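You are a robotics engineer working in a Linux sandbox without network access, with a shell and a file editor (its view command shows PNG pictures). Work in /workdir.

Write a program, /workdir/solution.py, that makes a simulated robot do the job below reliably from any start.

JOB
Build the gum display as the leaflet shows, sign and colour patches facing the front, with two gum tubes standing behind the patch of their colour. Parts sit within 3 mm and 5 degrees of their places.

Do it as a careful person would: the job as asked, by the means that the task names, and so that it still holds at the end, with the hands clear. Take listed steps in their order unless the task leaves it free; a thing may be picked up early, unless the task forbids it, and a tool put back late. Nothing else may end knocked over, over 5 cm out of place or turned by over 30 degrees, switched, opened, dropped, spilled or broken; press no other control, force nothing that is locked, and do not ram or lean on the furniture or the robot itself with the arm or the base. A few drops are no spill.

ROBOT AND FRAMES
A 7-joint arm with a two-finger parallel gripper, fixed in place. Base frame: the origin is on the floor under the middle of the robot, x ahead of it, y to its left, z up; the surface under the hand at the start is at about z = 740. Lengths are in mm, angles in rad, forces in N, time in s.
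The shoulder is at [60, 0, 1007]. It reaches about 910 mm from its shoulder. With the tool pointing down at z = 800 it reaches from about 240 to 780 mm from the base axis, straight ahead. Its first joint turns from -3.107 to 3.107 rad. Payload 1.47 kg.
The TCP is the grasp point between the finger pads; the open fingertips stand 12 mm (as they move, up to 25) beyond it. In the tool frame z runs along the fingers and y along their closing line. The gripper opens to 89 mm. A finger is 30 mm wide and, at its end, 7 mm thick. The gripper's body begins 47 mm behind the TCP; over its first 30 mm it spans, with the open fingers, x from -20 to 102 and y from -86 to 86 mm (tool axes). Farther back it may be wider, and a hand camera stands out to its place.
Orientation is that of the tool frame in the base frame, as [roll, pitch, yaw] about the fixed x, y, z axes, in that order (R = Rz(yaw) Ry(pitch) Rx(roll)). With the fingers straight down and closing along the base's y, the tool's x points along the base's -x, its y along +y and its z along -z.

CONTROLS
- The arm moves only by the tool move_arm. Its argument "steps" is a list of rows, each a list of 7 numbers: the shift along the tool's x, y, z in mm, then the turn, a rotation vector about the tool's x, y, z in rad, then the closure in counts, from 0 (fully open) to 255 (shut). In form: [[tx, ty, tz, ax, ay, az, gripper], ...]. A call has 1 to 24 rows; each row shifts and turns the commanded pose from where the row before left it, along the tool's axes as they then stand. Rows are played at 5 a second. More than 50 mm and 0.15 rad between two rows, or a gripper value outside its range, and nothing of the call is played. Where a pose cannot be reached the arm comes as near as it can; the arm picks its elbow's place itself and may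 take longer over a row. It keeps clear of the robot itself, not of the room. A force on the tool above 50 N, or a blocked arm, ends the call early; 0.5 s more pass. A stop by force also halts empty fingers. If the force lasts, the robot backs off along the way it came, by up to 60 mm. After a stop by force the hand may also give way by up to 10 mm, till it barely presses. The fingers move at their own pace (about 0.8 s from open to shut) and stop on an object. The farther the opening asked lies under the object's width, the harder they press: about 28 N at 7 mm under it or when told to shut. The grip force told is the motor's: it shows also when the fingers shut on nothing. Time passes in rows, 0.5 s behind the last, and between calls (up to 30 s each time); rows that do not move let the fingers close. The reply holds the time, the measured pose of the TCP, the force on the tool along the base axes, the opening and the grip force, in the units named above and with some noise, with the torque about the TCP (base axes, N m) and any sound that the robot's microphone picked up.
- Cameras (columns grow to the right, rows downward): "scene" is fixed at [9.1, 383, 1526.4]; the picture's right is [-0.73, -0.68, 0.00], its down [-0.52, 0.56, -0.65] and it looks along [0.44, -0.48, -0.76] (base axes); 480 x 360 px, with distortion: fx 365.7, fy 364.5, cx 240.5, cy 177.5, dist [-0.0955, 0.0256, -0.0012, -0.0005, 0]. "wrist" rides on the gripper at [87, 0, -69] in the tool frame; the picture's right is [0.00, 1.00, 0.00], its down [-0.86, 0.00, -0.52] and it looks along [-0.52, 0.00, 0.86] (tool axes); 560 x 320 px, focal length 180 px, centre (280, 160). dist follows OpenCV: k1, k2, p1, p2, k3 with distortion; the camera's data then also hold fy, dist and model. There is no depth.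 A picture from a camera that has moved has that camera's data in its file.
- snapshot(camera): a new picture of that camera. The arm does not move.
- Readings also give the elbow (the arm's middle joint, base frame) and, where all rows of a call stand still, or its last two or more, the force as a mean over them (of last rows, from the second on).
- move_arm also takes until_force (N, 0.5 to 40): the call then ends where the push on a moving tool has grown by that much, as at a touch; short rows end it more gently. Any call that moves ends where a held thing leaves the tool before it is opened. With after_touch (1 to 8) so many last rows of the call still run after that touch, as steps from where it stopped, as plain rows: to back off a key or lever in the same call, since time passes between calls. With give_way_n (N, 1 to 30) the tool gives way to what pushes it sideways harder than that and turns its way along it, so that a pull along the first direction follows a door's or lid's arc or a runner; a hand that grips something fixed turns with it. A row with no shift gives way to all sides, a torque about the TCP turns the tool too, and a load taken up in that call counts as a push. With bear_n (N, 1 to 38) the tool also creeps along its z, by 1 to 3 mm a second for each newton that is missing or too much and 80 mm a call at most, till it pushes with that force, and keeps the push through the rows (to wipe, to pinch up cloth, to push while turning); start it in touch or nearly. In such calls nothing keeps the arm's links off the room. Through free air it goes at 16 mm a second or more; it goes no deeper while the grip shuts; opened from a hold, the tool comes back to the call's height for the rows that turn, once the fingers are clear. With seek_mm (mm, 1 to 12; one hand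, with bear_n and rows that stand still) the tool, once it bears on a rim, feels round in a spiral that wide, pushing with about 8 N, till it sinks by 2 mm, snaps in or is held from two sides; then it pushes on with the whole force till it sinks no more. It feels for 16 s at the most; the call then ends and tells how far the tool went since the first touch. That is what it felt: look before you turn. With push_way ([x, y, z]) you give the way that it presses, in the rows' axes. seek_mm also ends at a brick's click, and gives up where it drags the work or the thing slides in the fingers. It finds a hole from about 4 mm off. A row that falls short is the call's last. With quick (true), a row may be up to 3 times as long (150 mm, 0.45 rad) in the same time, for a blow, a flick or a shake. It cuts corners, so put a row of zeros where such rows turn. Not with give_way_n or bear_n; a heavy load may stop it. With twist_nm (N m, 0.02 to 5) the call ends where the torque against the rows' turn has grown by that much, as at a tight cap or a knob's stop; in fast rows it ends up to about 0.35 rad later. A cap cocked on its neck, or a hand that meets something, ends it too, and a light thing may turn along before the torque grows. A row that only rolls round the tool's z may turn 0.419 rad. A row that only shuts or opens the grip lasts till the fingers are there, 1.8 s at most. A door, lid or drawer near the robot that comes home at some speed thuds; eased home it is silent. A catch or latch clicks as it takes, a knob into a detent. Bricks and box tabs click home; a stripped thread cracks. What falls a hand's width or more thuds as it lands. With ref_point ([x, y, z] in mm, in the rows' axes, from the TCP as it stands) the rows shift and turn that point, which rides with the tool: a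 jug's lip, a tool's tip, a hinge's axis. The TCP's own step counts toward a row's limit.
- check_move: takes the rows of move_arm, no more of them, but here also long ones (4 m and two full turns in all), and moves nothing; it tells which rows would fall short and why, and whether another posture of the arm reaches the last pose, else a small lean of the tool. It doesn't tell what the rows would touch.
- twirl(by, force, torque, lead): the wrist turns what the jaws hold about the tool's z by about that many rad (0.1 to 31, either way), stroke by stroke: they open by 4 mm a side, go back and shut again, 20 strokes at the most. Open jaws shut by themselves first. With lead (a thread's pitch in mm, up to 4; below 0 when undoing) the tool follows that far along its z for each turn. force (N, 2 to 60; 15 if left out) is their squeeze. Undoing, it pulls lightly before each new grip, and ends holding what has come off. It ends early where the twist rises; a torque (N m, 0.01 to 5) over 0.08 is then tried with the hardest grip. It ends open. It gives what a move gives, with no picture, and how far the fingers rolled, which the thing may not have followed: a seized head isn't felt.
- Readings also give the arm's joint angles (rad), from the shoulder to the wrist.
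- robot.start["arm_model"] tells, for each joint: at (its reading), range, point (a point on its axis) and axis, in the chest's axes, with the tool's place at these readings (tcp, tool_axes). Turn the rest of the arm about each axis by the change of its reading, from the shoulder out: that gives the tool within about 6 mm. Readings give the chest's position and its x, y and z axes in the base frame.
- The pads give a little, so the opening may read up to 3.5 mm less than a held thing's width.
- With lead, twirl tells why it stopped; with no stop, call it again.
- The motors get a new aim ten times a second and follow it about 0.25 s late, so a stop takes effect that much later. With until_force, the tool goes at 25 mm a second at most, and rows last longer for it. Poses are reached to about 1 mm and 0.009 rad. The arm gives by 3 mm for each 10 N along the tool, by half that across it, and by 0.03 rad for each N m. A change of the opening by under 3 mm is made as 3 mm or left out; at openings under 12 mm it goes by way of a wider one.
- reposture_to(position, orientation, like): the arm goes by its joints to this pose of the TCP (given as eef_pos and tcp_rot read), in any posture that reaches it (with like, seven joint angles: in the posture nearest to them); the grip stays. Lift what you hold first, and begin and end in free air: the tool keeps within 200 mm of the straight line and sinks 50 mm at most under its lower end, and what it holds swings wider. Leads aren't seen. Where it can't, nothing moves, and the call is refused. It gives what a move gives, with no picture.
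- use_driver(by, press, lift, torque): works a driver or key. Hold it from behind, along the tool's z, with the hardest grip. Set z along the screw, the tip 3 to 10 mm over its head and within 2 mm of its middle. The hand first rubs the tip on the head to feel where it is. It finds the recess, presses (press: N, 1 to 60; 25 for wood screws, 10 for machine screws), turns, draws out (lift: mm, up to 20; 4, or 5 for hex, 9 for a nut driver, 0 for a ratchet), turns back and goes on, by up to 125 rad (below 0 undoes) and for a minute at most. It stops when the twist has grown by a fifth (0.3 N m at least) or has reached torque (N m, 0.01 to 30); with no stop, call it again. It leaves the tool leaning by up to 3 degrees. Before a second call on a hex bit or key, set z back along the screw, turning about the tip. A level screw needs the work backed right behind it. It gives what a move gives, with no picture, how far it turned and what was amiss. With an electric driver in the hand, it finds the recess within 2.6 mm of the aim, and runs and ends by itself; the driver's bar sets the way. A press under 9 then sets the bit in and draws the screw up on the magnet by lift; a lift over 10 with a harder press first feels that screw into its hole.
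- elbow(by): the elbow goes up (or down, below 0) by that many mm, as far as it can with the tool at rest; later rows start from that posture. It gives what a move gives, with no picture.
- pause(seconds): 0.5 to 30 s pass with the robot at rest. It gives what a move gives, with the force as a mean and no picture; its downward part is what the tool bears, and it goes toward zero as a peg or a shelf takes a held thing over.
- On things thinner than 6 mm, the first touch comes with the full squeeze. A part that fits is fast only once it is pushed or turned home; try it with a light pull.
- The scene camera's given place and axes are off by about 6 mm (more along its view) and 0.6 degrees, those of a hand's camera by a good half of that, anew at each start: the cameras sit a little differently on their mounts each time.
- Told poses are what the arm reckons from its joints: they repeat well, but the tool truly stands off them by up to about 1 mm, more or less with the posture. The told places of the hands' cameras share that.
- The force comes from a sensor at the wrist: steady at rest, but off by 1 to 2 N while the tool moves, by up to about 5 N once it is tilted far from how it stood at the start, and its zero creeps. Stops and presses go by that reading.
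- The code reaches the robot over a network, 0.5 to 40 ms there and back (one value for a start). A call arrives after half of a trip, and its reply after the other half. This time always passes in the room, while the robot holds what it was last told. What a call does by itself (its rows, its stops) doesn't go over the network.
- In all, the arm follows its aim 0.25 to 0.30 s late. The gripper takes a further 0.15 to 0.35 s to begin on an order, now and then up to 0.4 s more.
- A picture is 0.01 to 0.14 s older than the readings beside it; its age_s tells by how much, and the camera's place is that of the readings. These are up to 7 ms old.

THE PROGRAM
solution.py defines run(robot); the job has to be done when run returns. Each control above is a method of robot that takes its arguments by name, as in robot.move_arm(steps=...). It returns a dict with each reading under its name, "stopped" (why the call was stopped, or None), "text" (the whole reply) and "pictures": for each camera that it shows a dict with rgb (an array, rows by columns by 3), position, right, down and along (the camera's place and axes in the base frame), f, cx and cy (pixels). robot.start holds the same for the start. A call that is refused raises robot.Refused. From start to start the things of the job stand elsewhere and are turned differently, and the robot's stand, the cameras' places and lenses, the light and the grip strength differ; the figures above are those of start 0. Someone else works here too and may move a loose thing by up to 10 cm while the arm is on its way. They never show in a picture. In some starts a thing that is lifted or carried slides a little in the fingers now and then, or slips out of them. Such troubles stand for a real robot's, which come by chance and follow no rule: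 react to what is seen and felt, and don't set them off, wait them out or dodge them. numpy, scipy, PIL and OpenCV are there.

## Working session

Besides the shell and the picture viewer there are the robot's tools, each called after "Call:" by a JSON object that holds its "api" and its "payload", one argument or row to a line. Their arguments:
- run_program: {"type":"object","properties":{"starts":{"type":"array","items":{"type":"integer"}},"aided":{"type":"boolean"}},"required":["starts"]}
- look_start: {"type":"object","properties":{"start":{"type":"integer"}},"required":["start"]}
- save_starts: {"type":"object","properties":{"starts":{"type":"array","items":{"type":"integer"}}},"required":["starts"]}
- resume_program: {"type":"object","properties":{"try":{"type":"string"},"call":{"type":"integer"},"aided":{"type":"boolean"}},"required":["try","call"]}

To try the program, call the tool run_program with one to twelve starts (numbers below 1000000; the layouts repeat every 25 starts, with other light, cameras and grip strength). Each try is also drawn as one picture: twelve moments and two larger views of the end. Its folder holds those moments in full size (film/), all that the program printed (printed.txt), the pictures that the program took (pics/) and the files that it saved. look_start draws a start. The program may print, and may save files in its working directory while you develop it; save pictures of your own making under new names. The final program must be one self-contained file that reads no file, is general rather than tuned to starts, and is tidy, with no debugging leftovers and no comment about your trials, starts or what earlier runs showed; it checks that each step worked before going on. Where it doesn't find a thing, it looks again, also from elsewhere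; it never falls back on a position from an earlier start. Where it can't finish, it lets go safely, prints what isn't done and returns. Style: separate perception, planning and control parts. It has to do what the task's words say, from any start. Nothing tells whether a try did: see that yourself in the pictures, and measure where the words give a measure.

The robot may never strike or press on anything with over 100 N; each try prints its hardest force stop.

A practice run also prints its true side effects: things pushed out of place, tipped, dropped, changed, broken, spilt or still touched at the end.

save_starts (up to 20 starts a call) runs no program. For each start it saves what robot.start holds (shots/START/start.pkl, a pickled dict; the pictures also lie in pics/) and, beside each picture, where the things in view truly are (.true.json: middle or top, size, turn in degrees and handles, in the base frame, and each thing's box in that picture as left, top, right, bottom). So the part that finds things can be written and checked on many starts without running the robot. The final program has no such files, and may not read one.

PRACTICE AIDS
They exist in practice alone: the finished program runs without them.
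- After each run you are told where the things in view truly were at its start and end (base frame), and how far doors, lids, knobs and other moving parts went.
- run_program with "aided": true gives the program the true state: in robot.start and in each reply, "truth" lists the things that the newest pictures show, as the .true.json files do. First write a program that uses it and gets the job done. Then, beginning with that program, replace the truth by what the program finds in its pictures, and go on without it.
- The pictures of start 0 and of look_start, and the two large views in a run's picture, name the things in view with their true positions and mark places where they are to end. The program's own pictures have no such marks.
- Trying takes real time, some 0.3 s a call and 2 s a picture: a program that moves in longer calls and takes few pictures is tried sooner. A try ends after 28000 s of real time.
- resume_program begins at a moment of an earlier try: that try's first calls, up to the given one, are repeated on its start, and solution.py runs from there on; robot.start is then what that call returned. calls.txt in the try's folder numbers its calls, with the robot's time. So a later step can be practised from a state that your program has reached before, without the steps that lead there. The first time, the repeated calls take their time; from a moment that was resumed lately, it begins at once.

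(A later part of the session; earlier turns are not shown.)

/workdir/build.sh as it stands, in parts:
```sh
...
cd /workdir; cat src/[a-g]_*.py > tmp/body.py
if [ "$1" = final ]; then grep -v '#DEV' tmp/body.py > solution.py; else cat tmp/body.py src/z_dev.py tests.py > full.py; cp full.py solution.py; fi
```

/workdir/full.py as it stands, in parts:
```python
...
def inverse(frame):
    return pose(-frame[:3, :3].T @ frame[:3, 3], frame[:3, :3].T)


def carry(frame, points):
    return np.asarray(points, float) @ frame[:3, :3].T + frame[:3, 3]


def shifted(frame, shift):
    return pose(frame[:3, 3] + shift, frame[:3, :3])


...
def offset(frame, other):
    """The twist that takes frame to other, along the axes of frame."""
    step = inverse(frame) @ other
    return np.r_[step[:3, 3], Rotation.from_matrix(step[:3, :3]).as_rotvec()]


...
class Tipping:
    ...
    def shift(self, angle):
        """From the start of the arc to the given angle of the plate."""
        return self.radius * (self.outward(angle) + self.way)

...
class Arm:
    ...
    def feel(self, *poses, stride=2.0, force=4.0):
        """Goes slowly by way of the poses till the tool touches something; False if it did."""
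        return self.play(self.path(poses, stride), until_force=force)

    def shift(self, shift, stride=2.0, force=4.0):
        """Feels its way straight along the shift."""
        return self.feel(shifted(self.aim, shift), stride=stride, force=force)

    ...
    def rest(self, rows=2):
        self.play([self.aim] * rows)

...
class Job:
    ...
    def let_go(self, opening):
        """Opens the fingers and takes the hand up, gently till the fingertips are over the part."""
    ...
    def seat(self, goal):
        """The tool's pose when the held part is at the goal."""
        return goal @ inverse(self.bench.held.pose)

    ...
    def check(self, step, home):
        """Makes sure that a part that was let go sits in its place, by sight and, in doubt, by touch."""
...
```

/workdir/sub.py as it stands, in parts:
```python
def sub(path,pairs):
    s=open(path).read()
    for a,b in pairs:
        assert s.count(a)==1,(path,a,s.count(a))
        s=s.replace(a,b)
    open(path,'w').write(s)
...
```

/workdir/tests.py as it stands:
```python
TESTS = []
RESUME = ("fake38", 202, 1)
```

```bash
cd /workdir; grep -n "    def \|^def \|^class " src/g_job.py src/f_*.py src/e_*.py src/d_plan.py
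```

```text
src/g_job.py:7:class Job:
src/g_job.py:10:    def __init__(self, robot):
src/g_job.py:23:    def run(self):
src/g_job.py:45:    def take_step(self, step):
src/g_job.py:60:    def start_afresh(self):
src/g_job.py:73:    def try_step(self, step):
src/g_job.py:89:    def untried(self, tool):
src/g_job.py:92:    def first_reachable(self, part, moves, entry):
src/g_job.py:95:        def worth_trying(grasp):
src/g_job.py:106:    def face_front(self, part):
src/g_job.py:118:    def take_for(self, step, part):
src/g_job.py:128:    def pick(self, part, step):
src/g_job.py:143:    def free_places(self, part):
src/g_job.py:149:    def was_set_aside(self, part):
src/g_job.py:152:    def make_room(self, part):
src/g_job.py:169:    def clear_for_tipping(self, part):
src/g_job.py:181:    def reach_down(self, part, tool):
src/g_job.py:195:    def shove(self, part, ways):
src/g_job.py:215:    def tip_up(self, part):
src/g_job.py:235:    def lead_up(self, tipping):
src/g_job.py:245:    def move_aside(self, part, wanted=None, clearing=None):
src/g_job.py:260:    def take(self, part, grasp):
src/g_job.py:288:    def let_go(self, opening):
src/g_job.py:301:    def follow_slide(self, view):
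src/g_job.py:310:    def seat(self, goal):
src/g_job.py:314:    def gap(self, goal):
src/g_job.py:317:    def hover(self, goal, height):
src/g_job.py:328:    def line_up(self, target):
src/g_job.py:334:    def start_in_slot(self, seat, depth):
src/g_job.py:358:    def try_beside(self, stride):
src/g_job.py:371:    def lower(self, goal, step):
src/g_job.py:395:    def bring_down(self, goal):
src/g_job.py:409:    def set_down(self, goal=None):
src/g_job.py:416:    def insert(self, step):
src/g_job.py:435:    def check(self, step, home):
src/g_job.py:445:    def grasp_in_place(self, style):
src/g_job.py:451:    def press_home(self):
src/g_job.py:466:    def set_right(self, step, miss):
src/g_job.py:485:    def stand_down(self):
src/g_job.py:498:def run(robot):
src/f_bench.py:13:def kit_without(bodies):
src/f_bench.py:20:class Bench:
src/f_bench.py:23:    def __init__(self, robot, arm):
src/f_bench.py:35:    def mat(self):
src/f_bench.py:38:    def assembly(self):
src/f_bench.py:41:    def things(self, but=None):
src/f_bench.py:44:    def obstacles(self, but=None):
src/f_bench.py:47:    def way_to(self, start, end, held, but=None):
src/f_bench.py:55:    def travel(self, end):
src/f_bench.py:60:    def snap(self):
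src/f_bench.py:66:    def look(self, target, distance, stances):
src/f_bench.py:81:    def look_down(self, target, distance):
src/f_bench.py:86:    def look_at_front(self, frame, point, distance):
src/f_bench.py:90:    def look_round(self, target):
src/f_bench.py:99:    def spot_base(self, target):
src/f_bench.py:107:    def find_display(self):
src/f_bench.py:120:    def measure_display(self, rough):
src/f_bench.py:143:    def track(self, view, point):
src/f_bench.py:159:    def find_display_again(self):
src/f_bench.py:172:    def add_loose(self, part):
src/f_bench.py:179:    def survey(self, spots, distance):
src/f_bench.py:189:    def survey_bench(self, stagger=0.0):
src/f_bench.py:195:    def search_near(self, former, point):
src/f_bench.py:208:    def search_everywhere(self, former):
src/f_bench.py:214:    def find_stray(self):
src/f_bench.py:222:    def find(self, name, point):
src/f_bench.py:224:        def rank(body):
src/f_bench.py:236:    def read_front(self, part, height, read):
src/f_bench.py:247:    def sight(self, view, body):
src/f_bench.py:256:    def confirm(self, part):
src/f_bench.py:276:    def sight_held(self, view, held, slack):
src/f_bench.py:287:    def sight_placed(self, step):
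src/e_arm.py:14:def closure_for(opening):
src/e_arm.py:18:def opening_for(closure):
src/e_arm.py:22:def nearest_on(path, tool):
src/e_arm.py:30:class Arm:
src/e_arm.py:33:    def __init__(self, robot):
src/e_arm.py:41:    def tool(self):
src/e_arm.py:45:    def opening(self):
src/e_arm.py:48:    def order(self, control, **arguments):
src/e_arm.py:54:    def rows(self, path):
src/e_arm.py:64:    def play(self, path, **options):
src/e_arm.py:80:    def reaches(self, *poses):
src/e_arm.py:89:    def unwind(self):
src/e_arm.py:103:    def path(self, poses, stride):
src/e_arm.py:106:    def move(self, *poses, stride=42.0):
src/e_arm.py:121:    def feel(self, *poses, stride=2.0, force=4.0):
src/e_arm.py:125:    def shift(self, shift, stride=2.0, force=4.0):
src/e_arm.py:129:    def snug_up(self, direction, most):
src/e_arm.py:140:    def seek(self):
src/e_arm.py:145:    def bear(self, path, direction, force):
src/e_arm.py:150:    def rest(self, rows=2):
src/e_arm.py:153:    def open_to(self, opening):
src/e_arm.py:158:    def grip(self, width):
src/e_arm.py:168:    def line_up(self, goal, points):
src/d_plan.py:13:def tool_turn(yaw, lean=0.0):
src/d_plan.py:18:def tool_yaw(tool):
src/d_plan.py:22:def azimuth(frame):
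src/d_plan.py:26:def wrist_angle(tool):
src/d_plan.py:31:def between(start, end, shares):
src/d_plan.py:39:def way(start, end, stride, swing=0.14):
src/d_plan.py:49:def way_out(tool):
src/d_plan.py:54:def clear_of_bench(tool, opening, display):
src/d_plan.py:61:def summits(heights, first, last):
src/d_plan.py:68:def route(start, end, load, bodies, floor, berth):
src/d_plan.py:86:class Step:
src/d_plan.py:96:    def shape(self):
src/d_plan.py:100:    def goal(self):
src/d_plan.py:104:    def mouth(self):
src/d_plan.py:108:    def body(self):
src/d_plan.py:111:    def holds(self, part, display):
src/d_plan.py:117:def building_steps():
src/d_plan.py:130:def stocking_steps(colours):
src/d_plan.py:137:class Grip:
src/d_plan.py:169:class Grasp:
src/d_plan.py:179:    def tool(self):
src/d_plan.py:183:    def above(self):
src/d_plan.py:189:    def opening(self):
src/d_plan.py:193:    def release(self):
src/d_plan.py:197:def top_grasps(part, grip):
src/d_plan.py:209:def spun(grasp):
src/d_plan.py:219:def rolled_grasps(part):
src/d_plan.py:230:def hand_room(tool, opening, bodies):
src/d_plan.py:237:def closes_freely(grasp, bodies):
src/d_plan.py:243:def crowding(room):
src/d_plan.py:247:def cheapest_first(options):
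src/d_plan.py:251:def nearby(bodies, point, distance=260):
src/d_plan.py:255:def over_base(part, display):
src/d_plan.py:261:def on_mat(part, display):
src/d_plan.py:267:def overhang(tool, display):
src/d_plan.py:273:def leans_on(part, body):
src/d_plan.py:277:def in_sight(tool, mount, bodies):
src/d_plan.py:284:def roomy_moves(part, grip, goal, others, mount):
src/d_plan.py:302:def grasps_in_place(part, grip, others):
src/d_plan.py:309:def side_grasp(part, spot, axes, floor, berth):
src/d_plan.py:331:def side_grasps(part, floor, berth=5.0):
src/d_plan.py:352:def skewed_grasps(part, floor, others):
src/d_plan.py:370:class Tipping:
src/d_plan.py:381:    def outward(self, angle):
src/d_plan.py:384:    def shift(self, angle):
src/d_plan.py:389:    def stations(self):
src/d_plan.py:395:def run_to_side(part, way, others):
src/d_plan.py:407:def tippings(part, others, display):
src/d_plan.py:425:def tipping_places(part, racks, things, display):
src/d_plan.py:439:def wrist_joint(tool):
src/d_plan.py:446:def strain(tool):
src/d_plan.py:452:def arm_room(tool, opening, bodies, display):
src/d_plan.py:463:def resting_poses(part, racks, things, display):
src/d_plan.py:493:def floors_round(part, others, display):
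src/d_plan.py:501:def homeward_moves(part, goals, others, display):
src/d_plan.py:521:def within_grasp(part, goals, others, display):
src/d_plan.py:525:def blockers(part, goals, neighbours, others, display):
src/d_plan.py:533:class Clearing:
src/d_plan.py:540:    def hindered_by(self, body):
src/d_plan.py:548:def clearings(part, racks, things, display):
src/d_plan.py:564:class Shove:
src/d_plan.py:571:    def end(self):
src/d_plan.py:575:def poised(tool, part):
src/d_plan.py:580:def pushing_poses(part, direction):
src/d_plan.py:594:def shoves(part, others, display, stuck):
src/d_plan.py:610:def feet(held, tool):
src/d_plan.py:616:def foot_line(held, tool):
```

```bash
cd /workdir; sed -n 1,135p src/g_job.py; echo ......; sed -n 255,511p src/g_job.py
```

```text
# ======================================================================================
# The job: handling the parts
# ======================================================================================

class Job:
    """Takes the leaflet's steps in their order."""

    def __init__(self, robot):
        self.arm = Arm(robot)
        self.bench = Bench(robot, self.arm)
        self.colours = None     # of the low wall's patches, from left to right
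        self.grasp = None       # the latest one, with the part where it was taken from
        self.grip_view = None   # of the held part as it was gripped
        self.gripped = None     # the held part as it was gripped, in the tool's frame
        self.slide = 0.0        # how far it has slid down since
        self.misses = []        # the tool's poses at grasps that have failed in this step
        self.set_aside = []     # the places to which things were moved out of the way in this step
        self.stuck = []         # the directions in which the part did not yield to a push in this step
        self.blocked = []       # the poses at which a thing could not be put down

    def run(self):
        bench = self.bench
        if RESUME: return dev_resume(self)  #DEV
        self.arm.unwind()
        bench.find_display()
        bench.survey_bench()
        if TESTS: return dev_tests(self)  #DEV
        if FORCED: dev_forced(self)  #DEV
        for step in building_steps():
            self.take_step(step)
        stocking = stocking_steps(self.colours)
        for step in stocking:
            try:
                self.take_step(step)
            except Missing as missing:
                print(f"{step.name}: {missing}")
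        for step in stocking:  # a tube may have been nudged while its neighbours went in
            if step.body in bench.built:
                bench.built.remove(step.body)
                bench.loose.append(step.body.at(bench.display @ step.goal))
                self.take_step(step)

    def take_step(self, step):
        note("=====", step.name, np.array(step.place), "call", CALLS[0])  #DEV
        self.misses, self.set_aside, self.stuck, setbacks = [], [], [], []
        while len(setbacks) < 20 and sum(isinstance(setback, Bump) for setback in setbacks) < 3:
            try:
                if setbacks:
                    self.start_afresh()
                self.try_step(step)
                return
            except Setback as setback:
                print(f"{step.name}: {setback}")
                note("SETBACK", setback)  #DEV
                setbacks.append(setback)
        raise Trouble(f"the {step.name} could not be put in place")

    def start_afresh(self):
        """After a setback: frees the hand, takes it up, and looks for what has left it."""
        arm, bench = self.arm, self.bench
        if bench.held and arm.grip_width:
            self.set_down()
        elif bench.held:
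            note("DROPPED at", arm.tool[:3, 3], "from", self.grasp.part.position)  #DEV
            part = bench.held.at(arm.tool @ bench.held.pose)
            bench.held, bench.stray = None, part.at(shifted(part.pose, Z * (bench.mat - part.corners[:, 2].min())))
            arm.shift(40 * Z, 10, force=10)
        arm.unwind()
        bench.find_stray()

    def try_step(self, step):
        bench = self.bench
        part = bench.find(step.name, carry(bench.display, step.place))
        if step.holds(part, bench.display):
            bench.loose.remove(part)
            bench.stray = part
            home = abs(part.position[2] - carry(bench.display, step.place)[2]) < 1.5
        else:
            self.pick(part, step)
            home = self.insert(step)
        self.check(step, home)
        bench.stray = None
        bench.built.append(step.body)

    # Picking up

    def untried(self, tool):
        return all(separation(tool, miss) > 12 for miss in self.misses)

    def first_reachable(self, part, moves, entry):
        """The first of the pairs of a grasp and a goal that the arm can carry out, or None."""
        @lru_cache(maxsize=None)
        def worth_trying(grasp):
            return self.untried(grasp.tool) and self.arm.reaches(grasp.above, grasp.tool)

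        for grasp, goal in islice((move for move in islice(moves, 3000) if worth_trying(move[0])), 100):
            seat, held = goal @ grasp.hold, grasp.part.at(inverse(grasp.hold))
            carrying = self.bench.way_to(grasp.tool, shifted(seat, Z * (entry + 30)), held, but=part)
            if self.arm.reaches(grasp.above, grasp.tool, *carrying, seat):
                note("grasp", CALLS[0], grasp.hold[:3, 3], "width", grasp.width, "from", grasp.tool[:3, 2], "to", seat[:3, 2], goal[:3, 2], getattr(grasp, "rooms", ""))  #DEV
                return grasp, goal
        return None

    def face_front(self, part):
        """Reads a standing part's print, if it has one, and turns its frame to suit; False if it can't be read."""
        if part.name == "low wall":
            self.colours = self.bench.read_front(part, PATCH_HEIGHT, read_patches)
            return bool(self.colours)
        if part.kind == "sign":
            reading = self.bench.read_front(part, 45, read_print)
            if reading == "inverted":
                part.pose = part.pose @ part.shape.turned(np.pi * X)
            return reading == "upright"
        return True

    def take_for(self, step, part):
        """Takes a standing part in a way that suits its place; False if that can't be done."""
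        bench = self.bench
        if not (part.stands and self.face_front(part)):
            return False
        moves = roomy_moves(part, GRIPS[part.kind], bench.display @ step.goal, bench.obstacles(part), bench.mount)
        if move := self.first_reachable(part, moves, step.entry):
            self.take(part, move[0])
        return bool(move)

    def pick(self, part, step):
        """Takes the part or, if it is hemmed in, its twin; where neither can be done, moves it or a neighbour."""
        bench = self.bench
        if self.take_for(step, part):
            return
        self.arm.unwind()
        if part.flat and self.tip_up(part) or self.move_aside(part) or self.tip_up(part):
            raise Setback("it had to be moved before it could be taken the right way")
......
            self.take(part, move[0])
            self.set_down(move[1])
            self.set_aside.append(move[1][:3, 3])
        return bool(move)

    def take(self, part, grasp):
        """Takes a last look at the part, grips it, sees how the fingers hold it, and lifts it."""
        arm, bench = self.arm, self.bench
        arm.closure = closure_for(grasp.opening)
        bench.travel(grasp.above)
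        part.pose = grasp.part.pose @ grasp.slouch
        if not bench.confirm(part):
            raise Setback("things have been moved")
        bench.loose.remove(part)
        bench.stray = part
        self.grasp = grasp = replace(grasp, part=part.at(part.pose @ inverse(grasp.slouch)))
        self.misses.append(grasp.tool)
        arm.feel(shifted(grasp.above, -11 * way_out(grasp.tool)), grasp.tool, stride=4, force=6)
        arm.rest()
        note("   at grasp", offset(grasp.tool, arm.tool) * [1, 1, 1, 1e3, 1e3, 1e3])  #DEV
        if arm.tool[2, 3] > grasp.tool[2, 3] + 4 or not arm.grip(grasp.width):
            self.let_go(grasp.opening)
            raise Setback("the fingers did not close on it")
        along_pads = offset(grasp.tool, arm.tool) * (1, 0, 1, 0, 1, 0)
        held = replace(part, pose=inverse(nudged(grasp.hold, along_pads)), sunk=part.sunk + 2 * part.stands)
        bench.stray, self.grip_view, self.slide = None, bench.snap(), 0.0
        bench.held = self.gripped = replace(bench.sight_held(self.grip_view, held, 1.0), sunk=-1)
        if not arm.shift(26 * way_out(arm.aim), 4, force=15):
            arm.feel(grasp.tool)
            self.let_go(grasp.opening)
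            raise Setback("it did not come free")
        self.misses.pop()

    def let_go(self, opening):
        """Opens the fingers and takes the hand up, gently till the fingertips are over the part."""
        arm, bench = self.arm, self.bench
        if bench.held:
            bench.held, bench.stray = None, bench.held.at(arm.tool @ bench.held.pose)
        arm.open_to(opening)
        direction = way_out(arm.aim)
        rise = bench.stray.corners[:, 2].max() + 2 - hand(arm.tool, opening).corners[:, 2].min()
        arm.shift(direction * max(rise, 5) / direction[2], 5, force=10)
        arm.move(shifted(arm.aim, 22 * Z))

    # Putting down

    def follow_slide(self, view):
        """Brings the held part's pose up to date; True if it has slid in the fingers since the last look."""
        slide = slide_between(self.grip_view, view, self.gripped) if self.grasp.part.stands else 0.0
        if abs(slide - self.slide) < 1.5:
            return False
        self.slide = slide
        self.bench.held = self.gripped.at(shifted(self.gripped.pose, -slide * self.grip_view.hand.pose[2, :3]))
        return True

    def seat(self, goal):
        """The tool's pose when the held part is at the goal."""
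        return goal @ inverse(self.bench.held.pose)

    def gap(self, goal):
        return self.arm.tool[2, 3] - self.seat(goal)[2, 3]

    def hover(self, goal, height):
        """Carries the held part to a height over its goal, and gives the view from there."""
        self.bench.travel(shifted(self.seat(goal), (height + 22) * Z))
        for _ in range(3):
            self.arm.feel(shifted(self.seat(goal), height * Z), stride=4)
            self.arm.rest()
            view = self.bench.snap()
            if not self.follow_slide(view):
                break
        return view

    def line_up(self, target):
        """Takes the held part exactly to where it is when the tool is at the target."""
        if self.arm.feel(target):
            self.arm.rest()
            self.arm.line_up(target, feet(self.bench.held, target))

    def start_in_slot(self, seat, depth):
        """Dips one end of a plate into its slot, slides it to the slot's end and lets the other end follow.

        An end that comes down on the rim is tried again a little to either side. False if that doesn't help."""
        arm, (middle, side) = self.arm, foot_line(self.bench.held, seat)
        along, length = unit(side), np.linalg.norm(side)
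        tilted = swung(seat, middle, np.cross(Z, along) * 5 / length)
        swings = np.outer((0, 1.1, -1.1, 2.2, -2.2, 0), Z / length)
        for swing in swings:
            self.line_up(shifted(swung(tilted, middle - side / 2, swing), Z * (depth + 6.5) - 2.5 * along))
            entered = arm.shift(-14 * Z, 0.7, force=3)
            note("   dipped", offset(seat, arm.tool) * [1, 1, 1, 1e3, 1e3, 1e3], arm.reading["force"], arm.reading["torque"])  #DEV
            if entered or arm.shift(1.5 * Z, force=15) and arm.snug_up(along, 8):
                break
        snug = arm.aim
        for swing in swings[:-1]:
            if not entered:
                arm.feel(swung(snug, middle + side / 2, swing), force=15)
                entered = arm.shift(-5.5 * Z, 1, force=3) or snug[2, 3] - arm.tool[2, 3] > 4
                note("   entered", offset(seat, arm.tool) * [1, 1, 1, 1e3, 1e3, 1e3], arm.reading["force"], arm.reading["torque"])  #DEV
        if entered:
            arm.feel(shifted(arm.aim @ inverse(tilted) @ seat, -0.7 * along - 2 * Z), stride=0.7, force=8)
        return entered

    def try_beside(self, stride):
        """Tries a part that has come to rest early a little to either side, in case it has missed its way in."""
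        arm = self.arm
        raised = shifted(arm.aim, 3 * Z)
        for side in (1, -1, 2, -2, 0):
            arm.shift(Z * (raised[2, 3] - arm.aim[2, 3]), force=15)
            arm.feel(shifted(raised, side * stride), stride=1)
            sank = arm.shift(-8 * Z, 1)
            note("   NOTCH", side, sank, arm.tool[:3, 3] - raised[:3, 3])  #DEV
            if sank:
                arm.shift(-14 * Z, force=8)
                return

    def lower(self, goal, step):
        """Lowers the held part to its goal, feeling for the way in where it is caught; gives the height left."""
        arm, seat = self.arm, self.seat(goal)
        if not step.slot or np.linalg.norm(foot_line(self.bench.held, seat)[1]) < 100:
            self.line_up(shifted(seat, Z * (step.entry + 4)))
        elif not self.start_in_slot(seat, step.entry):
            return step.entry
        arm.shift(-(self.gap(goal) + self.slide + 6) * Z, force=4 if step.play else 8)
        note("   gap", self.gap(goal), arm.reading["force"], offset(seat, arm.tool) * [1, 1, 1, 1e3, 1e3, 1e3])  #DEV
        if step.body.kind == "sign" and step.entry > FORK_DEPTH and self.gap(goal) > SIGN_NOTCH - 3:
            self.try_beside(1.6 * goal[:3, 1])
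        elif step.body.kind == "post" and not step.play and self.gap(goal) > step.shortfall:
            self.try_beside(2.4 * unit(seat[:3, 0] * (1, 1, 0)))
        if self.gap(goal) > step.shortfall:
            self.follow_slide(self.bench.snap())
        before = np.inf
        while step.shortfall < self.gap(goal) < before - 1.5 and not step.play:
            before = self.gap(goal)
            arm.seek()
            note("   SEEK gap", self.gap(goal), arm.reading["force"], offset(seat, arm.tool) * [1, 1, 1, 1e3, 1e3, 1e3])  #DEV
            if np.linalg.norm((arm.tool - seat)[:2, 3]) > 4.5:
                break
        return self.gap(goal)

    def bring_down(self, goal):
        """Brings the held part to rest at a goal outside the display; False if something is in the way."""
        part = self.bench.held.at(goal)
        if abs(part.corners[:, 2].min() - self.bench.mat - RACK_FLOOR) < 2:
            step = Step(part.name, (0, 0, 0), footing(part.name)[1], slot=True)
        else:
            step = Step(part.name, (0, 0, 0), 3, play=3, shortfall=20)
        for _ in range(3 if step.slot else 1):
            view = self.hover(goal, step.entry + 10)
            self.bench.held = self.bench.sight_held(view, self.bench.held, 0.01 if self.slide else 0.2)
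            if self.lower(goal, step) < step.shortfall:
                return True
        return False

    def set_down(self, goal=None):
        """Puts the held part down at the goal or, failing that, where it was taken from, and lets go."""
        if goal is None or not self.bring_down(goal):
            self.blocked += [goal] * (goal is not None)
            self.bring_down(self.grasp.part.pose)
        self.let_go(self.grasp.opening)

    def insert(self, step):
        """Puts the held part in its place and lets go; False if it may not have gone all the way down."""
        arm, bench = self.arm, self.bench
        for _ in range(3):
            view = self.hover(bench.display @ step.goal, step.entry + 8)
            if not bench.track(view, step.mouth):
                if not bench.find_display_again():
                    raise Setback("the display was not found again")
                continue
            bench.held = bench.sight_held(view, bench.held, 0.01 if self.slide else 0.2)
            gap = self.lower(bench.display @ step.goal, step)
            if gap < step.shortfall:
                self.let_go(self.grasp.release)
                return bool(step.play) or abs(gap) < 2.5 and not self.slide
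            arm.shift(Z * max(view.hand.pose[2, 3] - arm.aim[2, 3], 3), 3, force=15)
        raise Setback("it does not go in")

    # Checking

    def check(self, step, home):
        """Makes sure that a part that was let go sits in its place, by sight and, in doubt, by touch."""
        for _ in range(4):
            seen, miss = self.bench.sight_placed(step)
            if not (seen and home) and not self.press_home():
                raise Setback("it does not sit in its place")
            if not seen or np.linalg.norm(miss) < 1.3 or not self.set_right(step, miss):
                return
            home = True

    def grasp_in_place(self, style):
        """A grasp in that style on the part that was let go, as it stands in its place; None if there is none."""
        part = self.bench.stray
        grasps = grasps_in_place(part, replace(GRIPS[part.kind], **style), self.bench.obstacles(part))
        return next((grasp for grasp in grasps if self.arm.reaches(grasp.above, grasp.tool)), None)

    def press_home(self):
        """Presses on the top of the part that was let go; False if the top isn't where it belongs."""
        arm, bench, grasp = self.arm, self.bench, self.grasp_in_place(TOUCHING)
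        if not grasp:
            return False
        arm.closure = SHUT
        bench.travel(grasp.above)
        touched = not arm.feel(shifted(grasp.tool, -8 * Z), force=6)
        excess = clearance(hand(arm.tool, 0), [bench.stray], reach=60)
        note("   PRESS", touched, excess)  #DEV
        arm.move(grasp.above)
        if touched and excess > 2.5:
            bench.stray = bench.stray.at(shifted(bench.stray.pose, excess * Z))
        return touched and abs(excess) < 2.5

    def set_right(self, step, miss):
        """Moves a part that stands beside its place by that miss; False if the hand has no room for it."""
        arm, bench, grasp = self.arm, self.bench, self.grasp_in_place(SHALLOW if step.play else {})
        note("   SET RIGHT", miss, bool(grasp))  #DEV
        if not grasp:
            return False
        start = shifted(grasp.tool, bench.display[:3, :2] @ miss)
        arm.closure = closure_for(grasp.opening)
        bench.travel(shifted(start, Z * (grasp.depth + 12)))
        if arm.feel(start) and arm.grip(grasp.width):
            end = shifted(nudged(grasp.tool, offset(start, arm.tool) * (1, 0, 1, 0, 1, 0)), 3 * Z)
            arm.feel(shifted(start, 3 * Z), end, stride=1.5, force=15)
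            arm.rest()
            arm.line_up(end, [(0, 0, fingertip(grasp.width))])
            note("   shifted", offset(end, arm.tool) * [1, 1, 1, 1e3, 1e3, 1e3])  #DEV
            arm.shift(-4.5 * Z, 1, force=3)
        self.let_go(grasp.release)
        return True

    def stand_down(self):
        """Puts back what the fingers still hold, or else sets it down under the hand, and takes the hand clear."""
        with suppress(Trouble):
            if self.bench.held and self.arm.grip_width:
                self.set_down()
        with suppress(Trouble):
            if self.arm.grip_width:
                self.arm.shift(-300 * Z, 5)
                self.let_go(self.grasp.opening)
        with suppress(Trouble):
            self.arm.shift(100 * Z, 20, force=10)


def run(robot):
    robot = counted(robot)  #DEV
    job = Job(robot)
    try:
        job.run()
    except Exception as trouble:
        print(f"Stopped: {trouble}.")
        import traceback; note(traceback.format_exc())  #DEV
    finally:
        dump()  #DEV
        job.stand_down()
        dump()  #DEV
        left = kit_without(job.bench.built)
        print(f"Not in place: {', '.join(left)}." if left else "The display is built and stocked.")
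```

```bash
cd /workdir; sed -n 100,182p src/e_arm.py; sed -n 84,136p src/d_plan.py; grep -n "wall" src/a_model.py
```

```text
        note("unwound", self.reading["joint angles"], self.reading["stopped"])  #DEV
        self.aim = self.tool

    def path(self, poses, stride):
        return [stop for before, after in zip((self.aim,) + poses, poses) for stop in way(before, after, stride)]

    def move(self, *poses, stride=42.0):
        """Goes through free air by way of the poses and comes to rest at the last."""
        if not self.play(self.path(poses, stride) + [poses[-1]] * 2):
            nearly = [index for index, via in enumerate(poses[:-1]) if separation(self.tool, via) < 20]
            if nearly and not self.reading["stopped"]:  # a pose on the way lay just out of reach
                return self.move(*poses[nearly[-1] + 1:], stride=stride)
            setback = Bump("the arm met something") if self.reading["stopped"] else OutOfReach("the arm fell short")
            self.rest(4)
            raise setback
        error = offset(self.tool, poses[-1])
        if np.linalg.norm(error[:3]) > 1.3 or np.abs(error[3:]).max() > 0.009:
            note("move error", error * [1, 1, 1, 1e3, 1e3, 1e3])  #DEV
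            self.aim = self.tool
            self.play(self.path(poses[-1:], stride) + [poses[-1]] * 2)

    def feel(self, *poses, stride=2.0, force=4.0):
        """Goes slowly by way of the poses till the tool touches something; False if it did."""
        return self.play(self.path(poses, stride), until_force=force)

    def shift(self, shift, stride=2.0, force=4.0):
        """Feels its way straight along the shift."""
        return self.feel(shifted(self.aim, shift), stride=stride, force=force)

    def snug_up(self, direction, most):
        """Creeps along the direction, a mm at a time, till something pushes back; False if nothing does."""
        self.rest()
        unloaded = np.array(self.reading["force"])
        for _ in range(most):
            self.play([shifted(self.aim, direction)] * 2)
            note("   snug", self.tool[:3, 3] @ direction, (unloaded - self.reading["force"]) @ direction, self.reading["force"])  #DEV
            if (unloaded - self.reading["force"]) @ direction > 2:
                return True
        return False

    def seek(self):
        """Pushes down on what the tool rests on and feels round for a way in."""
        self.play([self.aim] * 2, bear_n=8, seek_mm=4, push_way=[*map(float, -self.aim[2, :3])])
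        self.aim = self.tool

    def bear(self, path, direction, force):
        """Follows the path while the tool keeps pushing along the direction."""
        self.play(path, bear_n=force, push_way=[*map(float, direction @ self.aim[:3, :3])])
        self.aim = self.tool

    def rest(self, rows=2):
        self.play([self.aim] * rows)

    def open_to(self, opening):
        self.closure, self.grip_width = closure_for(opening), 0.0
        self.rest(3)
        note("   opened", opening, self.opening, np.array(self.reading["joint angles"]))  #DEV

    def grip(self, width):
        """Shuts the fingers; False if they did not stop on something of that width."""
        self.closure = SHUT
        self.rest(3)
        note("   closed", self.opening, self.reading["finger_force"], self.reading["force"])  #DEV
        if abs(self.opening - width) > 0.15 * width + 1:
            return False
        self.grip_width = width
        return True

    def line_up(self, goal, points):
        """Brings points that ride with the tool as near to their level place as the motors' steps allow."""
        best, least = None, np.inf
        for _ in range(4):
            tool = self.tool
            misses = (carry(goal, points) - carry(tool, points))[:, :2]
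            worst = np.linalg.norm(misses, axis=1).max()
            if worst < least:
                best, least = self.aim, worst
            if least < 0.5:
                return
            spin = turn(Z * 0.7 * wrapped(tool_yaw(goal) - tool_yaw(tool)))
            self.play([pose(self.aim[:3, 3] + [*0.7 * misses.mean(axis=0), 0], spin @ self.aim[:3, :3])] * 3)
        note("   line up", least)  #DEV
        self.play([best] * 3)

@dataclass
class Step:
    """A part and its place in the display."""
    name: str
    place: tuple
    entry: float           # over the place, where the part first meets its neighbours
    play: float = 0.0      # how far from the place it may come to stand; 0 if it is held there
    shortfall: float = 6.0  # within this height over the place it may be let go
    slot: bool = False     # whether it goes into a slot that is hardly longer than its foot

    @property
    def shape(self):
        return SHAPES[self.name]

    @property
    def goal(self):
        return pose(self.place)

    @property
    def mouth(self):
        return self.place + self.entry * Z

    @cached_property
    def body(self):
        return Body(self.name, self.shape, self.goal, max(-self.place[2], 0) + 1)

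    def holds(self, part, display):
        """Whether the part stands in this place, or so nearly that it only needs to be set right."""
        miss = carry(inverse(display), part.position) - self.place
        return part.pose[2, 2] > 0.9992 and (np.abs(miss) < (self.play + 2, self.play + 2, 5)).all()


def building_steps():
    """A wall that sticks in the panels' notches is let go and pressed home: pulled back, it may lift the panels."""
    sides, overlap = (-1, 1), FORK_DEPTH + SIGN_NOTCH
    return [*(Step("side panel", (0, side * SLOT_Y, -SLOT_DEPTH), SLOT_DEPTH, slot=True) for side in sides),
            Step("step block", (WALL_PITCH / 2, 0, 0), 26),
            Step("tall wall", (WALL_PITCH, 0, 0), 81, shortfall=44),
            Step("medium wall", (0, 0, 0), 66, shortfall=34),
            Step("low wall", (-WALL_PITCH, 0, 0), 52, shortfall=29),
            *(Step("lane divider", (0, lane * LANE_PITCH, DIVIDER_LEVEL), 74 - DIVIDER_LEVEL) for lane in (1, 0, -1)),
            *(Step("sign post", (POST_X, side * POST_Y, -SOCKET_DEPTH), SOCKET_DEPTH) for side in sides),
            Step("header sign", (POST_X, 0, POST_HEIGHT - SOCKET_DEPTH - overlap), overlap, shortfall=24)]


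def stocking_steps(colours):
    """The back row, then the front row; colours are those of the patches from left to right."""
    return [Step(f"{colour} gum tube", (x, y, z), 80 - z, play=3, shortfall=20)
            for x, z in ((WALL_PITCH / 2, STEP_HEIGHT), (-WALL_PITCH / 2, 0)) for colour, y in zip(colours, LANES)]


@dataclass
397:def wall(height):
437:    "tall wall": wall(74),
438:    "medium wall": wall(64),
439:    "low wall": wall(46),
```

```bash
cd /workdir; sed -n 360,450p src/a_model.py; sed -n 137,168p src/d_plan.py; ls runs/069_start1038 runs/070*; grep -n "" runs/069_start1038/calls.txt | sed -n 185,225p | cut -c1-220
```

```text
FORK_DEPTH, SIGN_NOTCH = 18.0, 12.0
TUBE_RADIUS, TUBE_HEIGHT = 17.5, 76.0
RACK_FLOOR, RACK_DEPTH, POST_RACK_DEPTH = 4.0, 12.0, 18.0
LEVELS = np.array([0, RACK_FLOOR, RACK_FLOOR + RACK_DEPTH, BASE_HEIGHT, BASE_HEIGHT + STEP_HEIGHT])  # over the mat
LANES = LANE_PITCH * np.array([1.5, 0.5, -0.5, -1.5])
PATCH_HEIGHT = 23.0
FLAVOURS = ("teal", "orange", "purple", "white")


def notched_line(half_length, first, last, notches, width):
    """The upper or lower border of a plate; notches are pairs of place and inner level."""
    def level(place):
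        return np.interp(place, (-half_length, half_length), (first, last))

    line = [(-half_length, first)]
    for place, inner in notches:
        left, right = place - width / 2, place + width / 2
        bevel = CHAMFER * np.sign(inner - level(place))
        line += [(left - CHAMFER, level(left - CHAMFER)), (left, level(left) + bevel), (left, inner),
                 (right, inner), (right, level(right) + bevel), (right + CHAMFER, level(right + CHAMFER))]
    return np.array(line + [(half_length, last)], float)


def plate(colour, axis, length, heights, above=(), below=(), thickness=THICKNESS, notch=NOTCH):
    """An upright plate whose faces look along the axis, with notches from above and below."""
    top = notched_line(length / 2, *heights, above, notch)
    bottom = notched_line(length / 2, 0, 0, below, notch)
    shape = Shape(colour, np.pi if heights[0] == heights[1] else 2 * np.pi)
    shape.add_prism_edges(np.vstack([bottom, top[::-1]]), axis, -thickness / 2, thickness / 2)
    cuts = np.unique(np.r_[top[:, 0], bottom[:, 0]])
    for left, right in zip(cuts, cuts[1:]):
        strip = [(place, np.interp(place + inward, *line.T)) for line in (top, bottom)
                 for place, inward in ((left, 1e-4), (right, -1e-4))]
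        shape.solids.append(Solid(prism(strip, axis, -thickness / 2, thickness / 2)))
    return shape


def wall(height):
    return plate("yellow", 0, 216, (height, height),
                 above=[(lane * LANE_PITCH, (height + 30) / 2) for lane in (-1, 0, 1)],
                 below=[(side * SLOT_Y, height / 2) for side in (-1, 1)])


def base_plate():
    shape = Shape("white")
    outline = rectangle(BASE_FRONT, BASE_BACK, -BASE_HALF_WIDTH, BASE_HALF_WIDTH)
    shape.solids.append(Solid(prism(outline, 2, -BASE_HEIGHT, 0)))
    shape.add_opening(outline, 0)
    for side in (-1, 1):
        slot, socket = side * SLOT_Y, side * POST_Y
        shape.add_opening(rectangle(-62.3, 62.3, slot - NOTCH / 2, slot + NOTCH / 2), 0)
        shape.add_opening(rectangle(POST_X - 6.3, POST_X + 6.3, socket - 8.3, socket + 8.3), 0)
    return shape


def step_block():
    shape = Shape("black", np.pi)
    outline = rectangle(-19, 19, -88, 88)
    shape.solids.append(Solid(prism(outline, 2, 0, STEP_HEIGHT)))
    shape.add_prism_edges(outline, 2, 0, STEP_HEIGHT)
    for side in (-1, 1):
        shape.add_opening(circle(4.3, 12, (0, side * LANE_PITCH)), STEP_HEIGHT, curved=True)
    return shape


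def gum_tube(colour):
    shape = Shape(colour, 0)
    shape.solids.append(Solid(prism(circle(TUBE_RADIUS - 0.2, 12), 2, 0, TUBE_HEIGHT)))
    shape.add_prism_edges(circle(TUBE_RADIUS, 40), 2, 0, TUBE_HEIGHT, curved=True)
    return shape


BASE = base_plate()
BASE_TURNED = BASE.turned(np.pi * Z)  # the other pose in which the base has the same outline
SHAPES = {
    "side panel": plate("red", 1, 124, (60, 98), above=[(-WALL_PITCH, 35), (0, 44), (WALL_PITCH, 49)]),
    "step block": step_block(),
    "tall wall": wall(74),
    "medium wall": wall(64),
    "low wall": wall(46),
    "lane divider": plate("blue", 1, 120, (24, 48), below=[(-WALL_PITCH, 8), (0, 17), (WALL_PITCH, 22)]),
    "sign post": plate("red", 1, 12, (POST_HEIGHT, POST_HEIGHT), above=[(0, POST_HEIGHT - FORK_DEPTH)],
                       thickness=16, notch=3.6),
    "header sign": plate("white", 0, 210, (72, 72), below=[(-POST_Y, SIGN_NOTCH), (POST_Y, SIGN_NOTCH)],
                         thickness=3, notch=16.6),
    **{f"{colour} gum tube": gum_tube(colour) for colour in FLAVOURS},
}


def before_leaflet(points, display):
    """Which of the points lie in front of the leaflet, which leans back behind the display."""
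class Grip:
    """The ways to take a standing part from above, best first."""
    axis: int       # of the part, along which the fingers close
    spots: tuple    # along the top: on a lopsided part to its back, else towards the camera's side
    depths: tuple   # of the fingertips under the top
    leans: tuple = (0.0, 0.15, -0.15, 0.3, -0.3, 0.45)
    spins: tuple = (0.0,)  # about a round part, to put the fingers in the corners between its neighbours
    berth: float = 4.0     # between each finger and the part on the way to it
    gap: float = 4.0       # the same when it is let go


GRIPS = {
    "panel": Grip(1, (5, 24), (32, 26, 20)),
    "block": Grip(0, (0, 15, -15), (22, 16, 11, 4.5), berth=3.5),
    "wall": Grip(0, (0, 24, -24), (30, 24, 18)),
    "divider": Grip(1, (24, -24), (26, 20, 15)),
    "post": Grip(1, (0,), (40, 30), gap=3),
    "sign": Grip(0, (0, 24), (34, 26, 20), berth=5, gap=5),
    "tube": Grip(1, (-5, 0, 5), (20, 16, 13, 11, 9, 7), (0.2, 0.35, 0.0), spins=(0.75, 0.6, 0.45, 0.0, -0.75), gap=2),
}
# Changes to a grip: for taking a part between close neighbours, and for pressing on its top
SHALLOW = dict(spots=(0,), depths=(7, 5), leans=(0.0,), spins=(np.pi / 4, -np.pi / 4, 0.0), berth=2.0)
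TOUCHING = dict(depths=(0,), berth=0.0)
# Places in the display's frame where a part may be put down for a while
STAGES = [(-25, 0, 0), *((x, y, -BASE_HEIGHT) for x in (-135, -165, -195) for y in (35, 0, -70, -140, -210, -280)),
          *((-30, y, -BASE_HEIGHT) for y in (170, 210, 230, 270))]
HALF_WAY, AS_IT_LIES = 50, 100  # the costs of putting a fallen part down other than upright
MAT_FRONT, MAT_SIDE = -250.0, 324.0
CLUTTER = 75.0  # how high the things beside the mat are taken to be


@dataclass(eq=False)
runs/069_start1038:
calls.txt
film
film.png
pics
printed.txt
solution.py

runs/070_start1038:
calls.txt
film
film.png
kept.pkl
log.txt
pics
printed.txt
solution.py
185:185 268.3 s move_arm
186:186 269.7 s move_arm
187:187 271.3 s check_move
188:188 271.4 s check_move
189:189 274.6 s move_arm
190:190 274.6 s snapshot
191:191 278.1 s move_arm
192:192 279.0 s move_arm
193:193 280.8 s move_arm
194:194 280.8 s snapshot
195:195 282.8 s move_arm
196:196 286.6 s move_arm
197:197 288.4 s move_arm
198:198 289.3 s move_arm
199:199 289.4 s snapshot
200:200 290.9 s move_arm
201:201 291.9 s move_arm
202:202 297.4 s move_arm
203:203 297.4 s snapshot
204:204 314.7 s move_arm
205:205 321.1 s move_arm
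206:206 324.9 s move_arm
207:207 326.7 s move_arm
208:208 328.4 s move_arm
209:209 329.4 s move_arm
210:210 329.4 s snapshot
211:211 329.9 s check_move
212:212 334.3 s move_arm
213:213 334.3 s snapshot
214:214 334.9 s snapshot
215:215 339.4 s move_arm
216:216 340.6 s move_arm
217:217 342.4 s move_arm
218:218 343.3 s move_arm
219:219 343.3 s snapshot
220:220 343.8 s check_move
221:221 348.2 s move_arm
222:222 348.2 s snapshot
223:223 348.8 s snapshot
224:224 353.5 s move_arm
225:225 355.3 s move_arm
```

```bash
cd /workdir; cat runs/070*/log.txt | head -40; cat runs/070*/printed.txt | head; grep -h -A3 "===== .* wall" runs/06[0-4]_start*/log.txt | head -5; grep -h "   gap" runs/06[3-5]_start10*/log.txt | awk '{print int($2)}' | sort -n | uniq -c
```

```text
   opened 13 12.8 [ 0.03  0.34  0.49  1.98 -0.21  0.87  1.41]
move error [ 1.98  0.14  0.    4.   -0.   -2.  ]
   snap 207
   display [-0.91 -2.12 -0.  ] 4.13 0.87 372
   placed [ 0.03 -0.21 -0.01  1.5  -0.12  5.03] 0.41 59 [0.62 0.22 0.59]
   stopped: 210 stopped in row 17: touch [523.2 246.6 890.3] [-0.6, 1.0, 1.6] 0.0
   PRESS True 29.01
move error [ 0.62 -0.43 -1.06  0.41 -0.    3.62]
Traceback (most recent call last):
  File "solution.py", line 2779, in run
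    job.run()
    ~~~~~~~^^
  File "solution.py", line 2302, in run
    if RESUME: return dev_resume(self)  #DEV
                      ~~~~~~~~~~^^^^^^
  File "solution.py", line 2874, in dev_resume
    job.let_go(job.grasp.release); job.check(step, False); bench.stray = None; bench.built.append(step.body)
                                   ~~~~~~~~~^^^^^^^^^^^^^
  File "solution.py", line 2717, in check
    raise Setback("it does not sit in its place")
<run_path>.Setback: it does not sit in its place

Stopped: it does not sit in its place.
Not in place: medium wall, low wall, lane divider, lane divider, lane divider, sign post, sign post, header sign, teal gum tube, orange gum tube, purple gum tube, white gum tube, teal gum tube, orange gum tube, purple gum tube, white gum tube.
===== medium wall [0 0 0] call 236
unwound [0.747, -0.342, 0.051, 2.058, 0.017, 1.429, 0.087] None
grasp 241 [ 0.  99.5 90.1] width 3.0 from [ 0.18 -0.18 -0.97] to [ 0.18 -0.18 -0.97] [0. 0. 1.] 
   snap 243
--
      1 -8
      1 -6
      1 -5
      1 -4
      2 -2
      2 -1
    461 0
     14 1
      2 2
      1 3
      2 4
      1 6
      1 8
      1 11
      4 12
      1 13
      2 14
      1 21
      3 22
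      6 23
      2 24
      1 31
```

```bash
cd /workdir; ls runs/070_start1038/pics runs/070_start1038/film; sed -n 350,360p src/a_model.py; ls runs/fake38; sed -n 270,300p src/f_bench.py; grep -l "gap 31" runs/06[3-5]_start10*/log.txt | head -1 | xargs grep -B14 -A8 "gap 31"
```

```text
runs/070_start1038/film:
00_0s.png
01_18s.png
02_38s.png
03_58s.png
04_99s.png
05_117s.png
06_144s.png
07_170s.png
08_201s.png
09_241s.png
10_283s.png
11_316s.png

runs/070_start1038/pics:
234_wrist.json
234_wrist.png
240_wrist.json
240_wrist.png

THICKNESS = 5.0
NOTCH = 5.6
CHAMFER = 1.5
BASE_HEIGHT = 22.0
BASE_FRONT, BASE_BACK, BASE_HALF_WIDTH = -72.0, 93.0, 113.7
SLOT_Y, SLOT_DEPTH = 95.0, 14.0
WALL_PITCH, LANE_PITCH = 48.0, 47.5
STEP_HEIGHT, DIVIDER_LEVEL = 28.0, 30.0
POST_X, POST_Y, POST_HEIGHT, SOCKET_DEPTH = 76.0, 75.0, 135.0, 14.0
FORK_DEPTH, SIGN_NOTCH = 18.0, 12.0
kept.pkl
            if body.stands:
                self.survey(np.array([*body.position[:2], self.mat + 50]) + extruded(circle(75, 4), 2, 0), 250)
            if len(self.loose) == count:
                self.search_near(body, body.centre)
        return not gone

    def sight_held(self, view, held, slack):
        """A held part as this view shows it, in the tool's frame; it may be off along the pads by the slack."""
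        tool = view.hand.pose
        body = held.at(tool @ held.pose)
        frame = upright(body.position, tool_yaw(tool))
        length = np.abs((body.corners - body.position) @ frame[:3, 0]).max()
        result = fit([view], [body], self.things(), frame, (slack, 1, 0.1, 0.004, 0.06 / length, 0.006),
                     reaches=(4, 2.5, 1.5, 1.2))
        note("   held", offset(frame, result.pose) * [1, 1, 1, 1e3, 1e3, 1e3], result.support, result.count)  #DEV
        return moved([body], frame, inverse(tool) @ result.pose)[0]

    def sight_placed(self, step):
        """Whether the part that was let go shows at its goal, and how far beside it."""
        view = None
        if step.body.kind == "sign":
            view = self.look_at_front(self.display, step.mouth, 260)
        elif step.body.kind == "tube":
            view = self.look_down(carry(self.display, step.place + TUBE_HEIGHT * Z), 200)
        view = view or self.snap()
        self.track(view, step.mouth)
        self.stray = body = step.body.at(self.display @ step.goal)
        spread = (*[max(step.play, 0.5)] * 2, 0.5, 0.005, 0.005, 0.005 * bool(step.shape.period) + 1e-4)
        result = fit([view], [body], self.things(body), body.pose, spread, reaches=(4, 2.5, 1.5))
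        note("   placed", offset(body.pose, result.pose) * [1, 1, 1, 1e3, 1e3, 1e3], result.support, result.count, SHARES)  #DEV
        return result.support > 0.5, offset(body.pose, result.pose)[:2] * bool(step.play)
===== medium wall [0 0 0] call 208
grasp 210 [ 0.    0.   58.62] width 5.0 from [-0. -0. -1.] to [ 0.  0. -1.] [0. 0. 1.] [5.68 4.12]
   snap 212
   see medium wall [-0.02 -0.32  0.01 -0.24 -0.03  3.38] 0.87 140 160 [0.91 0.86 0.87]
   at grasp [ 0.16 -0.05 -0.62 -1.41 -2.43  3.28]
   closed 4.7 26.9 [-1.1, -0.5, 0.2]
   snap 216
   held [-0.43 -0.78  0.02  1.12 -0.    0.33] 0.85 89
   snap 221
   slide 0.0 0.7 0.0
   display [0.09 0.42 0.  ] 0.82 0.89 411
   held [0.05 0.22 0.01 1.93 0.02 0.17] 0.83 111
   line up 0.79
   stopped: 229 stopped in row 22: touch [494.4 -95.3 862.1] [-1.0, -3.0, 1.6] 5.0
   gap 31.94 [-1.0, -3.0, 1.6] [  0.85  -0.14 -31.94  -4.66  -0.55  -5.73]
   snap 230
   slide 0.75 0.58 0.09
   stopped: 231 stopped in row 2: it sank and bears again, or is held from two sides [495.1 -95.1 830.2] [-0.8, -0.7, 0.7] 4.7
   SEEK gap 0.04 [-0.8, -0.7, 0.7] [ 0.74 -0.75 -0.04  7.51 16.49  5.16]
   opened 13.0 13.0 [-1.57  0.73  1.44  2.26 -0.92  0.99  2.01]
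   snap 235
   display [ 0.02 -1.42  0.  ] -1.98 0.69 417
   placed [ 0.43  0.28  0.04 -0.96  2.07 -1.5 ] 0.74 100 [0.73 0.91 0.75]
```

View /workdir/runs/070_start1038/pics/240_wrist.png

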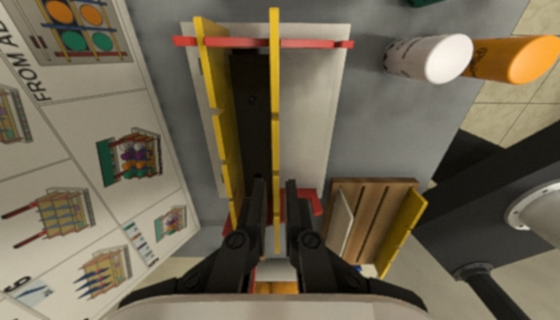

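View /workdir/runs/070_start1038/film.png

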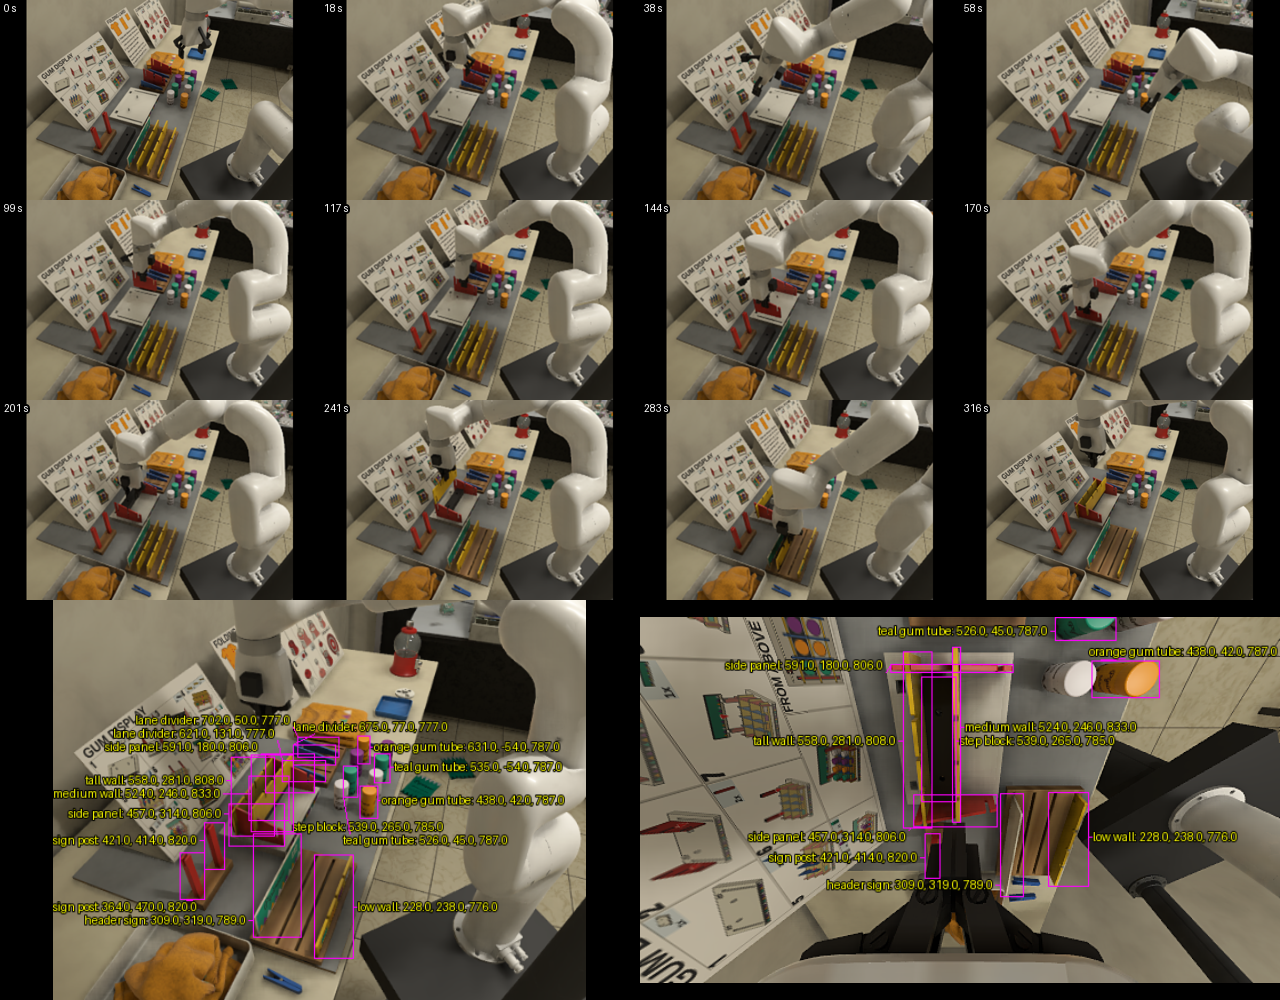

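```bash
cd /workdir; python3 - <<'E'
from sub import *
sub('src/z_dev.py', [("""        job.let_go(job.grasp.release); job.check(step, False); bench.stray = None; bench.built.append(step.body)
""", """        def tell(label):
            r = arm.robot.snapshot(camera="wrist")
            D = inverse(bench.display)
            out = [(t["name"][:6], np.round(carry(D, np.array(t["middle"])), 1).tolist(), t.get("turn"), t.get("size")) for t in r["truth"] if t["name"] in ("side panel", "tall wall", "medium wall") and "middle" in t]
            print(label, np.round(offset(job.seat(bench.display @ step.goal), arm.tool) * [1, 1, 1, 1e3, 1e3, 1e3], 1), np.round(D[:3, :3] @ arm.reading["force"], 1), arm.reading["torque"], out)
        print(arm.robot.snapshot(camera="wrist")["truth"][:1], np.degrees(np.arctan2(bench.display[1, 0], bench.display[0, 0])))
        arm.rest(3); tell("start")
        JAM(job, arm, bench, step, tell)
        return
""")])
open('tests.py','w').write('''TESTS = []
RESUME = ("fake38", 202, 1)
def JAM(job, arm, bench, step, tell):
    raised = shifted(arm.aim, 3 * Z)
    for side in (-1, 1, -2, 2):
        ok = arm.shift(Z * (raised[2, 3] - arm.aim[2, 3]), force=15); arm.rest(3); tell(f"raised {ok}")
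        arm.feel(shifted(raised, side * 1.2 * bench.display[:3, 0]), stride=1); arm.rest(3); tell(f"side {side}")
        sank = arm.shift(-8 * Z, 1); arm.rest(3); tell(f"sank {sank}")
        if sank:
            arm.shift(-30 * Z, force=8); arm.rest(3); tell("down")
            break
''')
E
./build.sh
```

```text
(no output)
```

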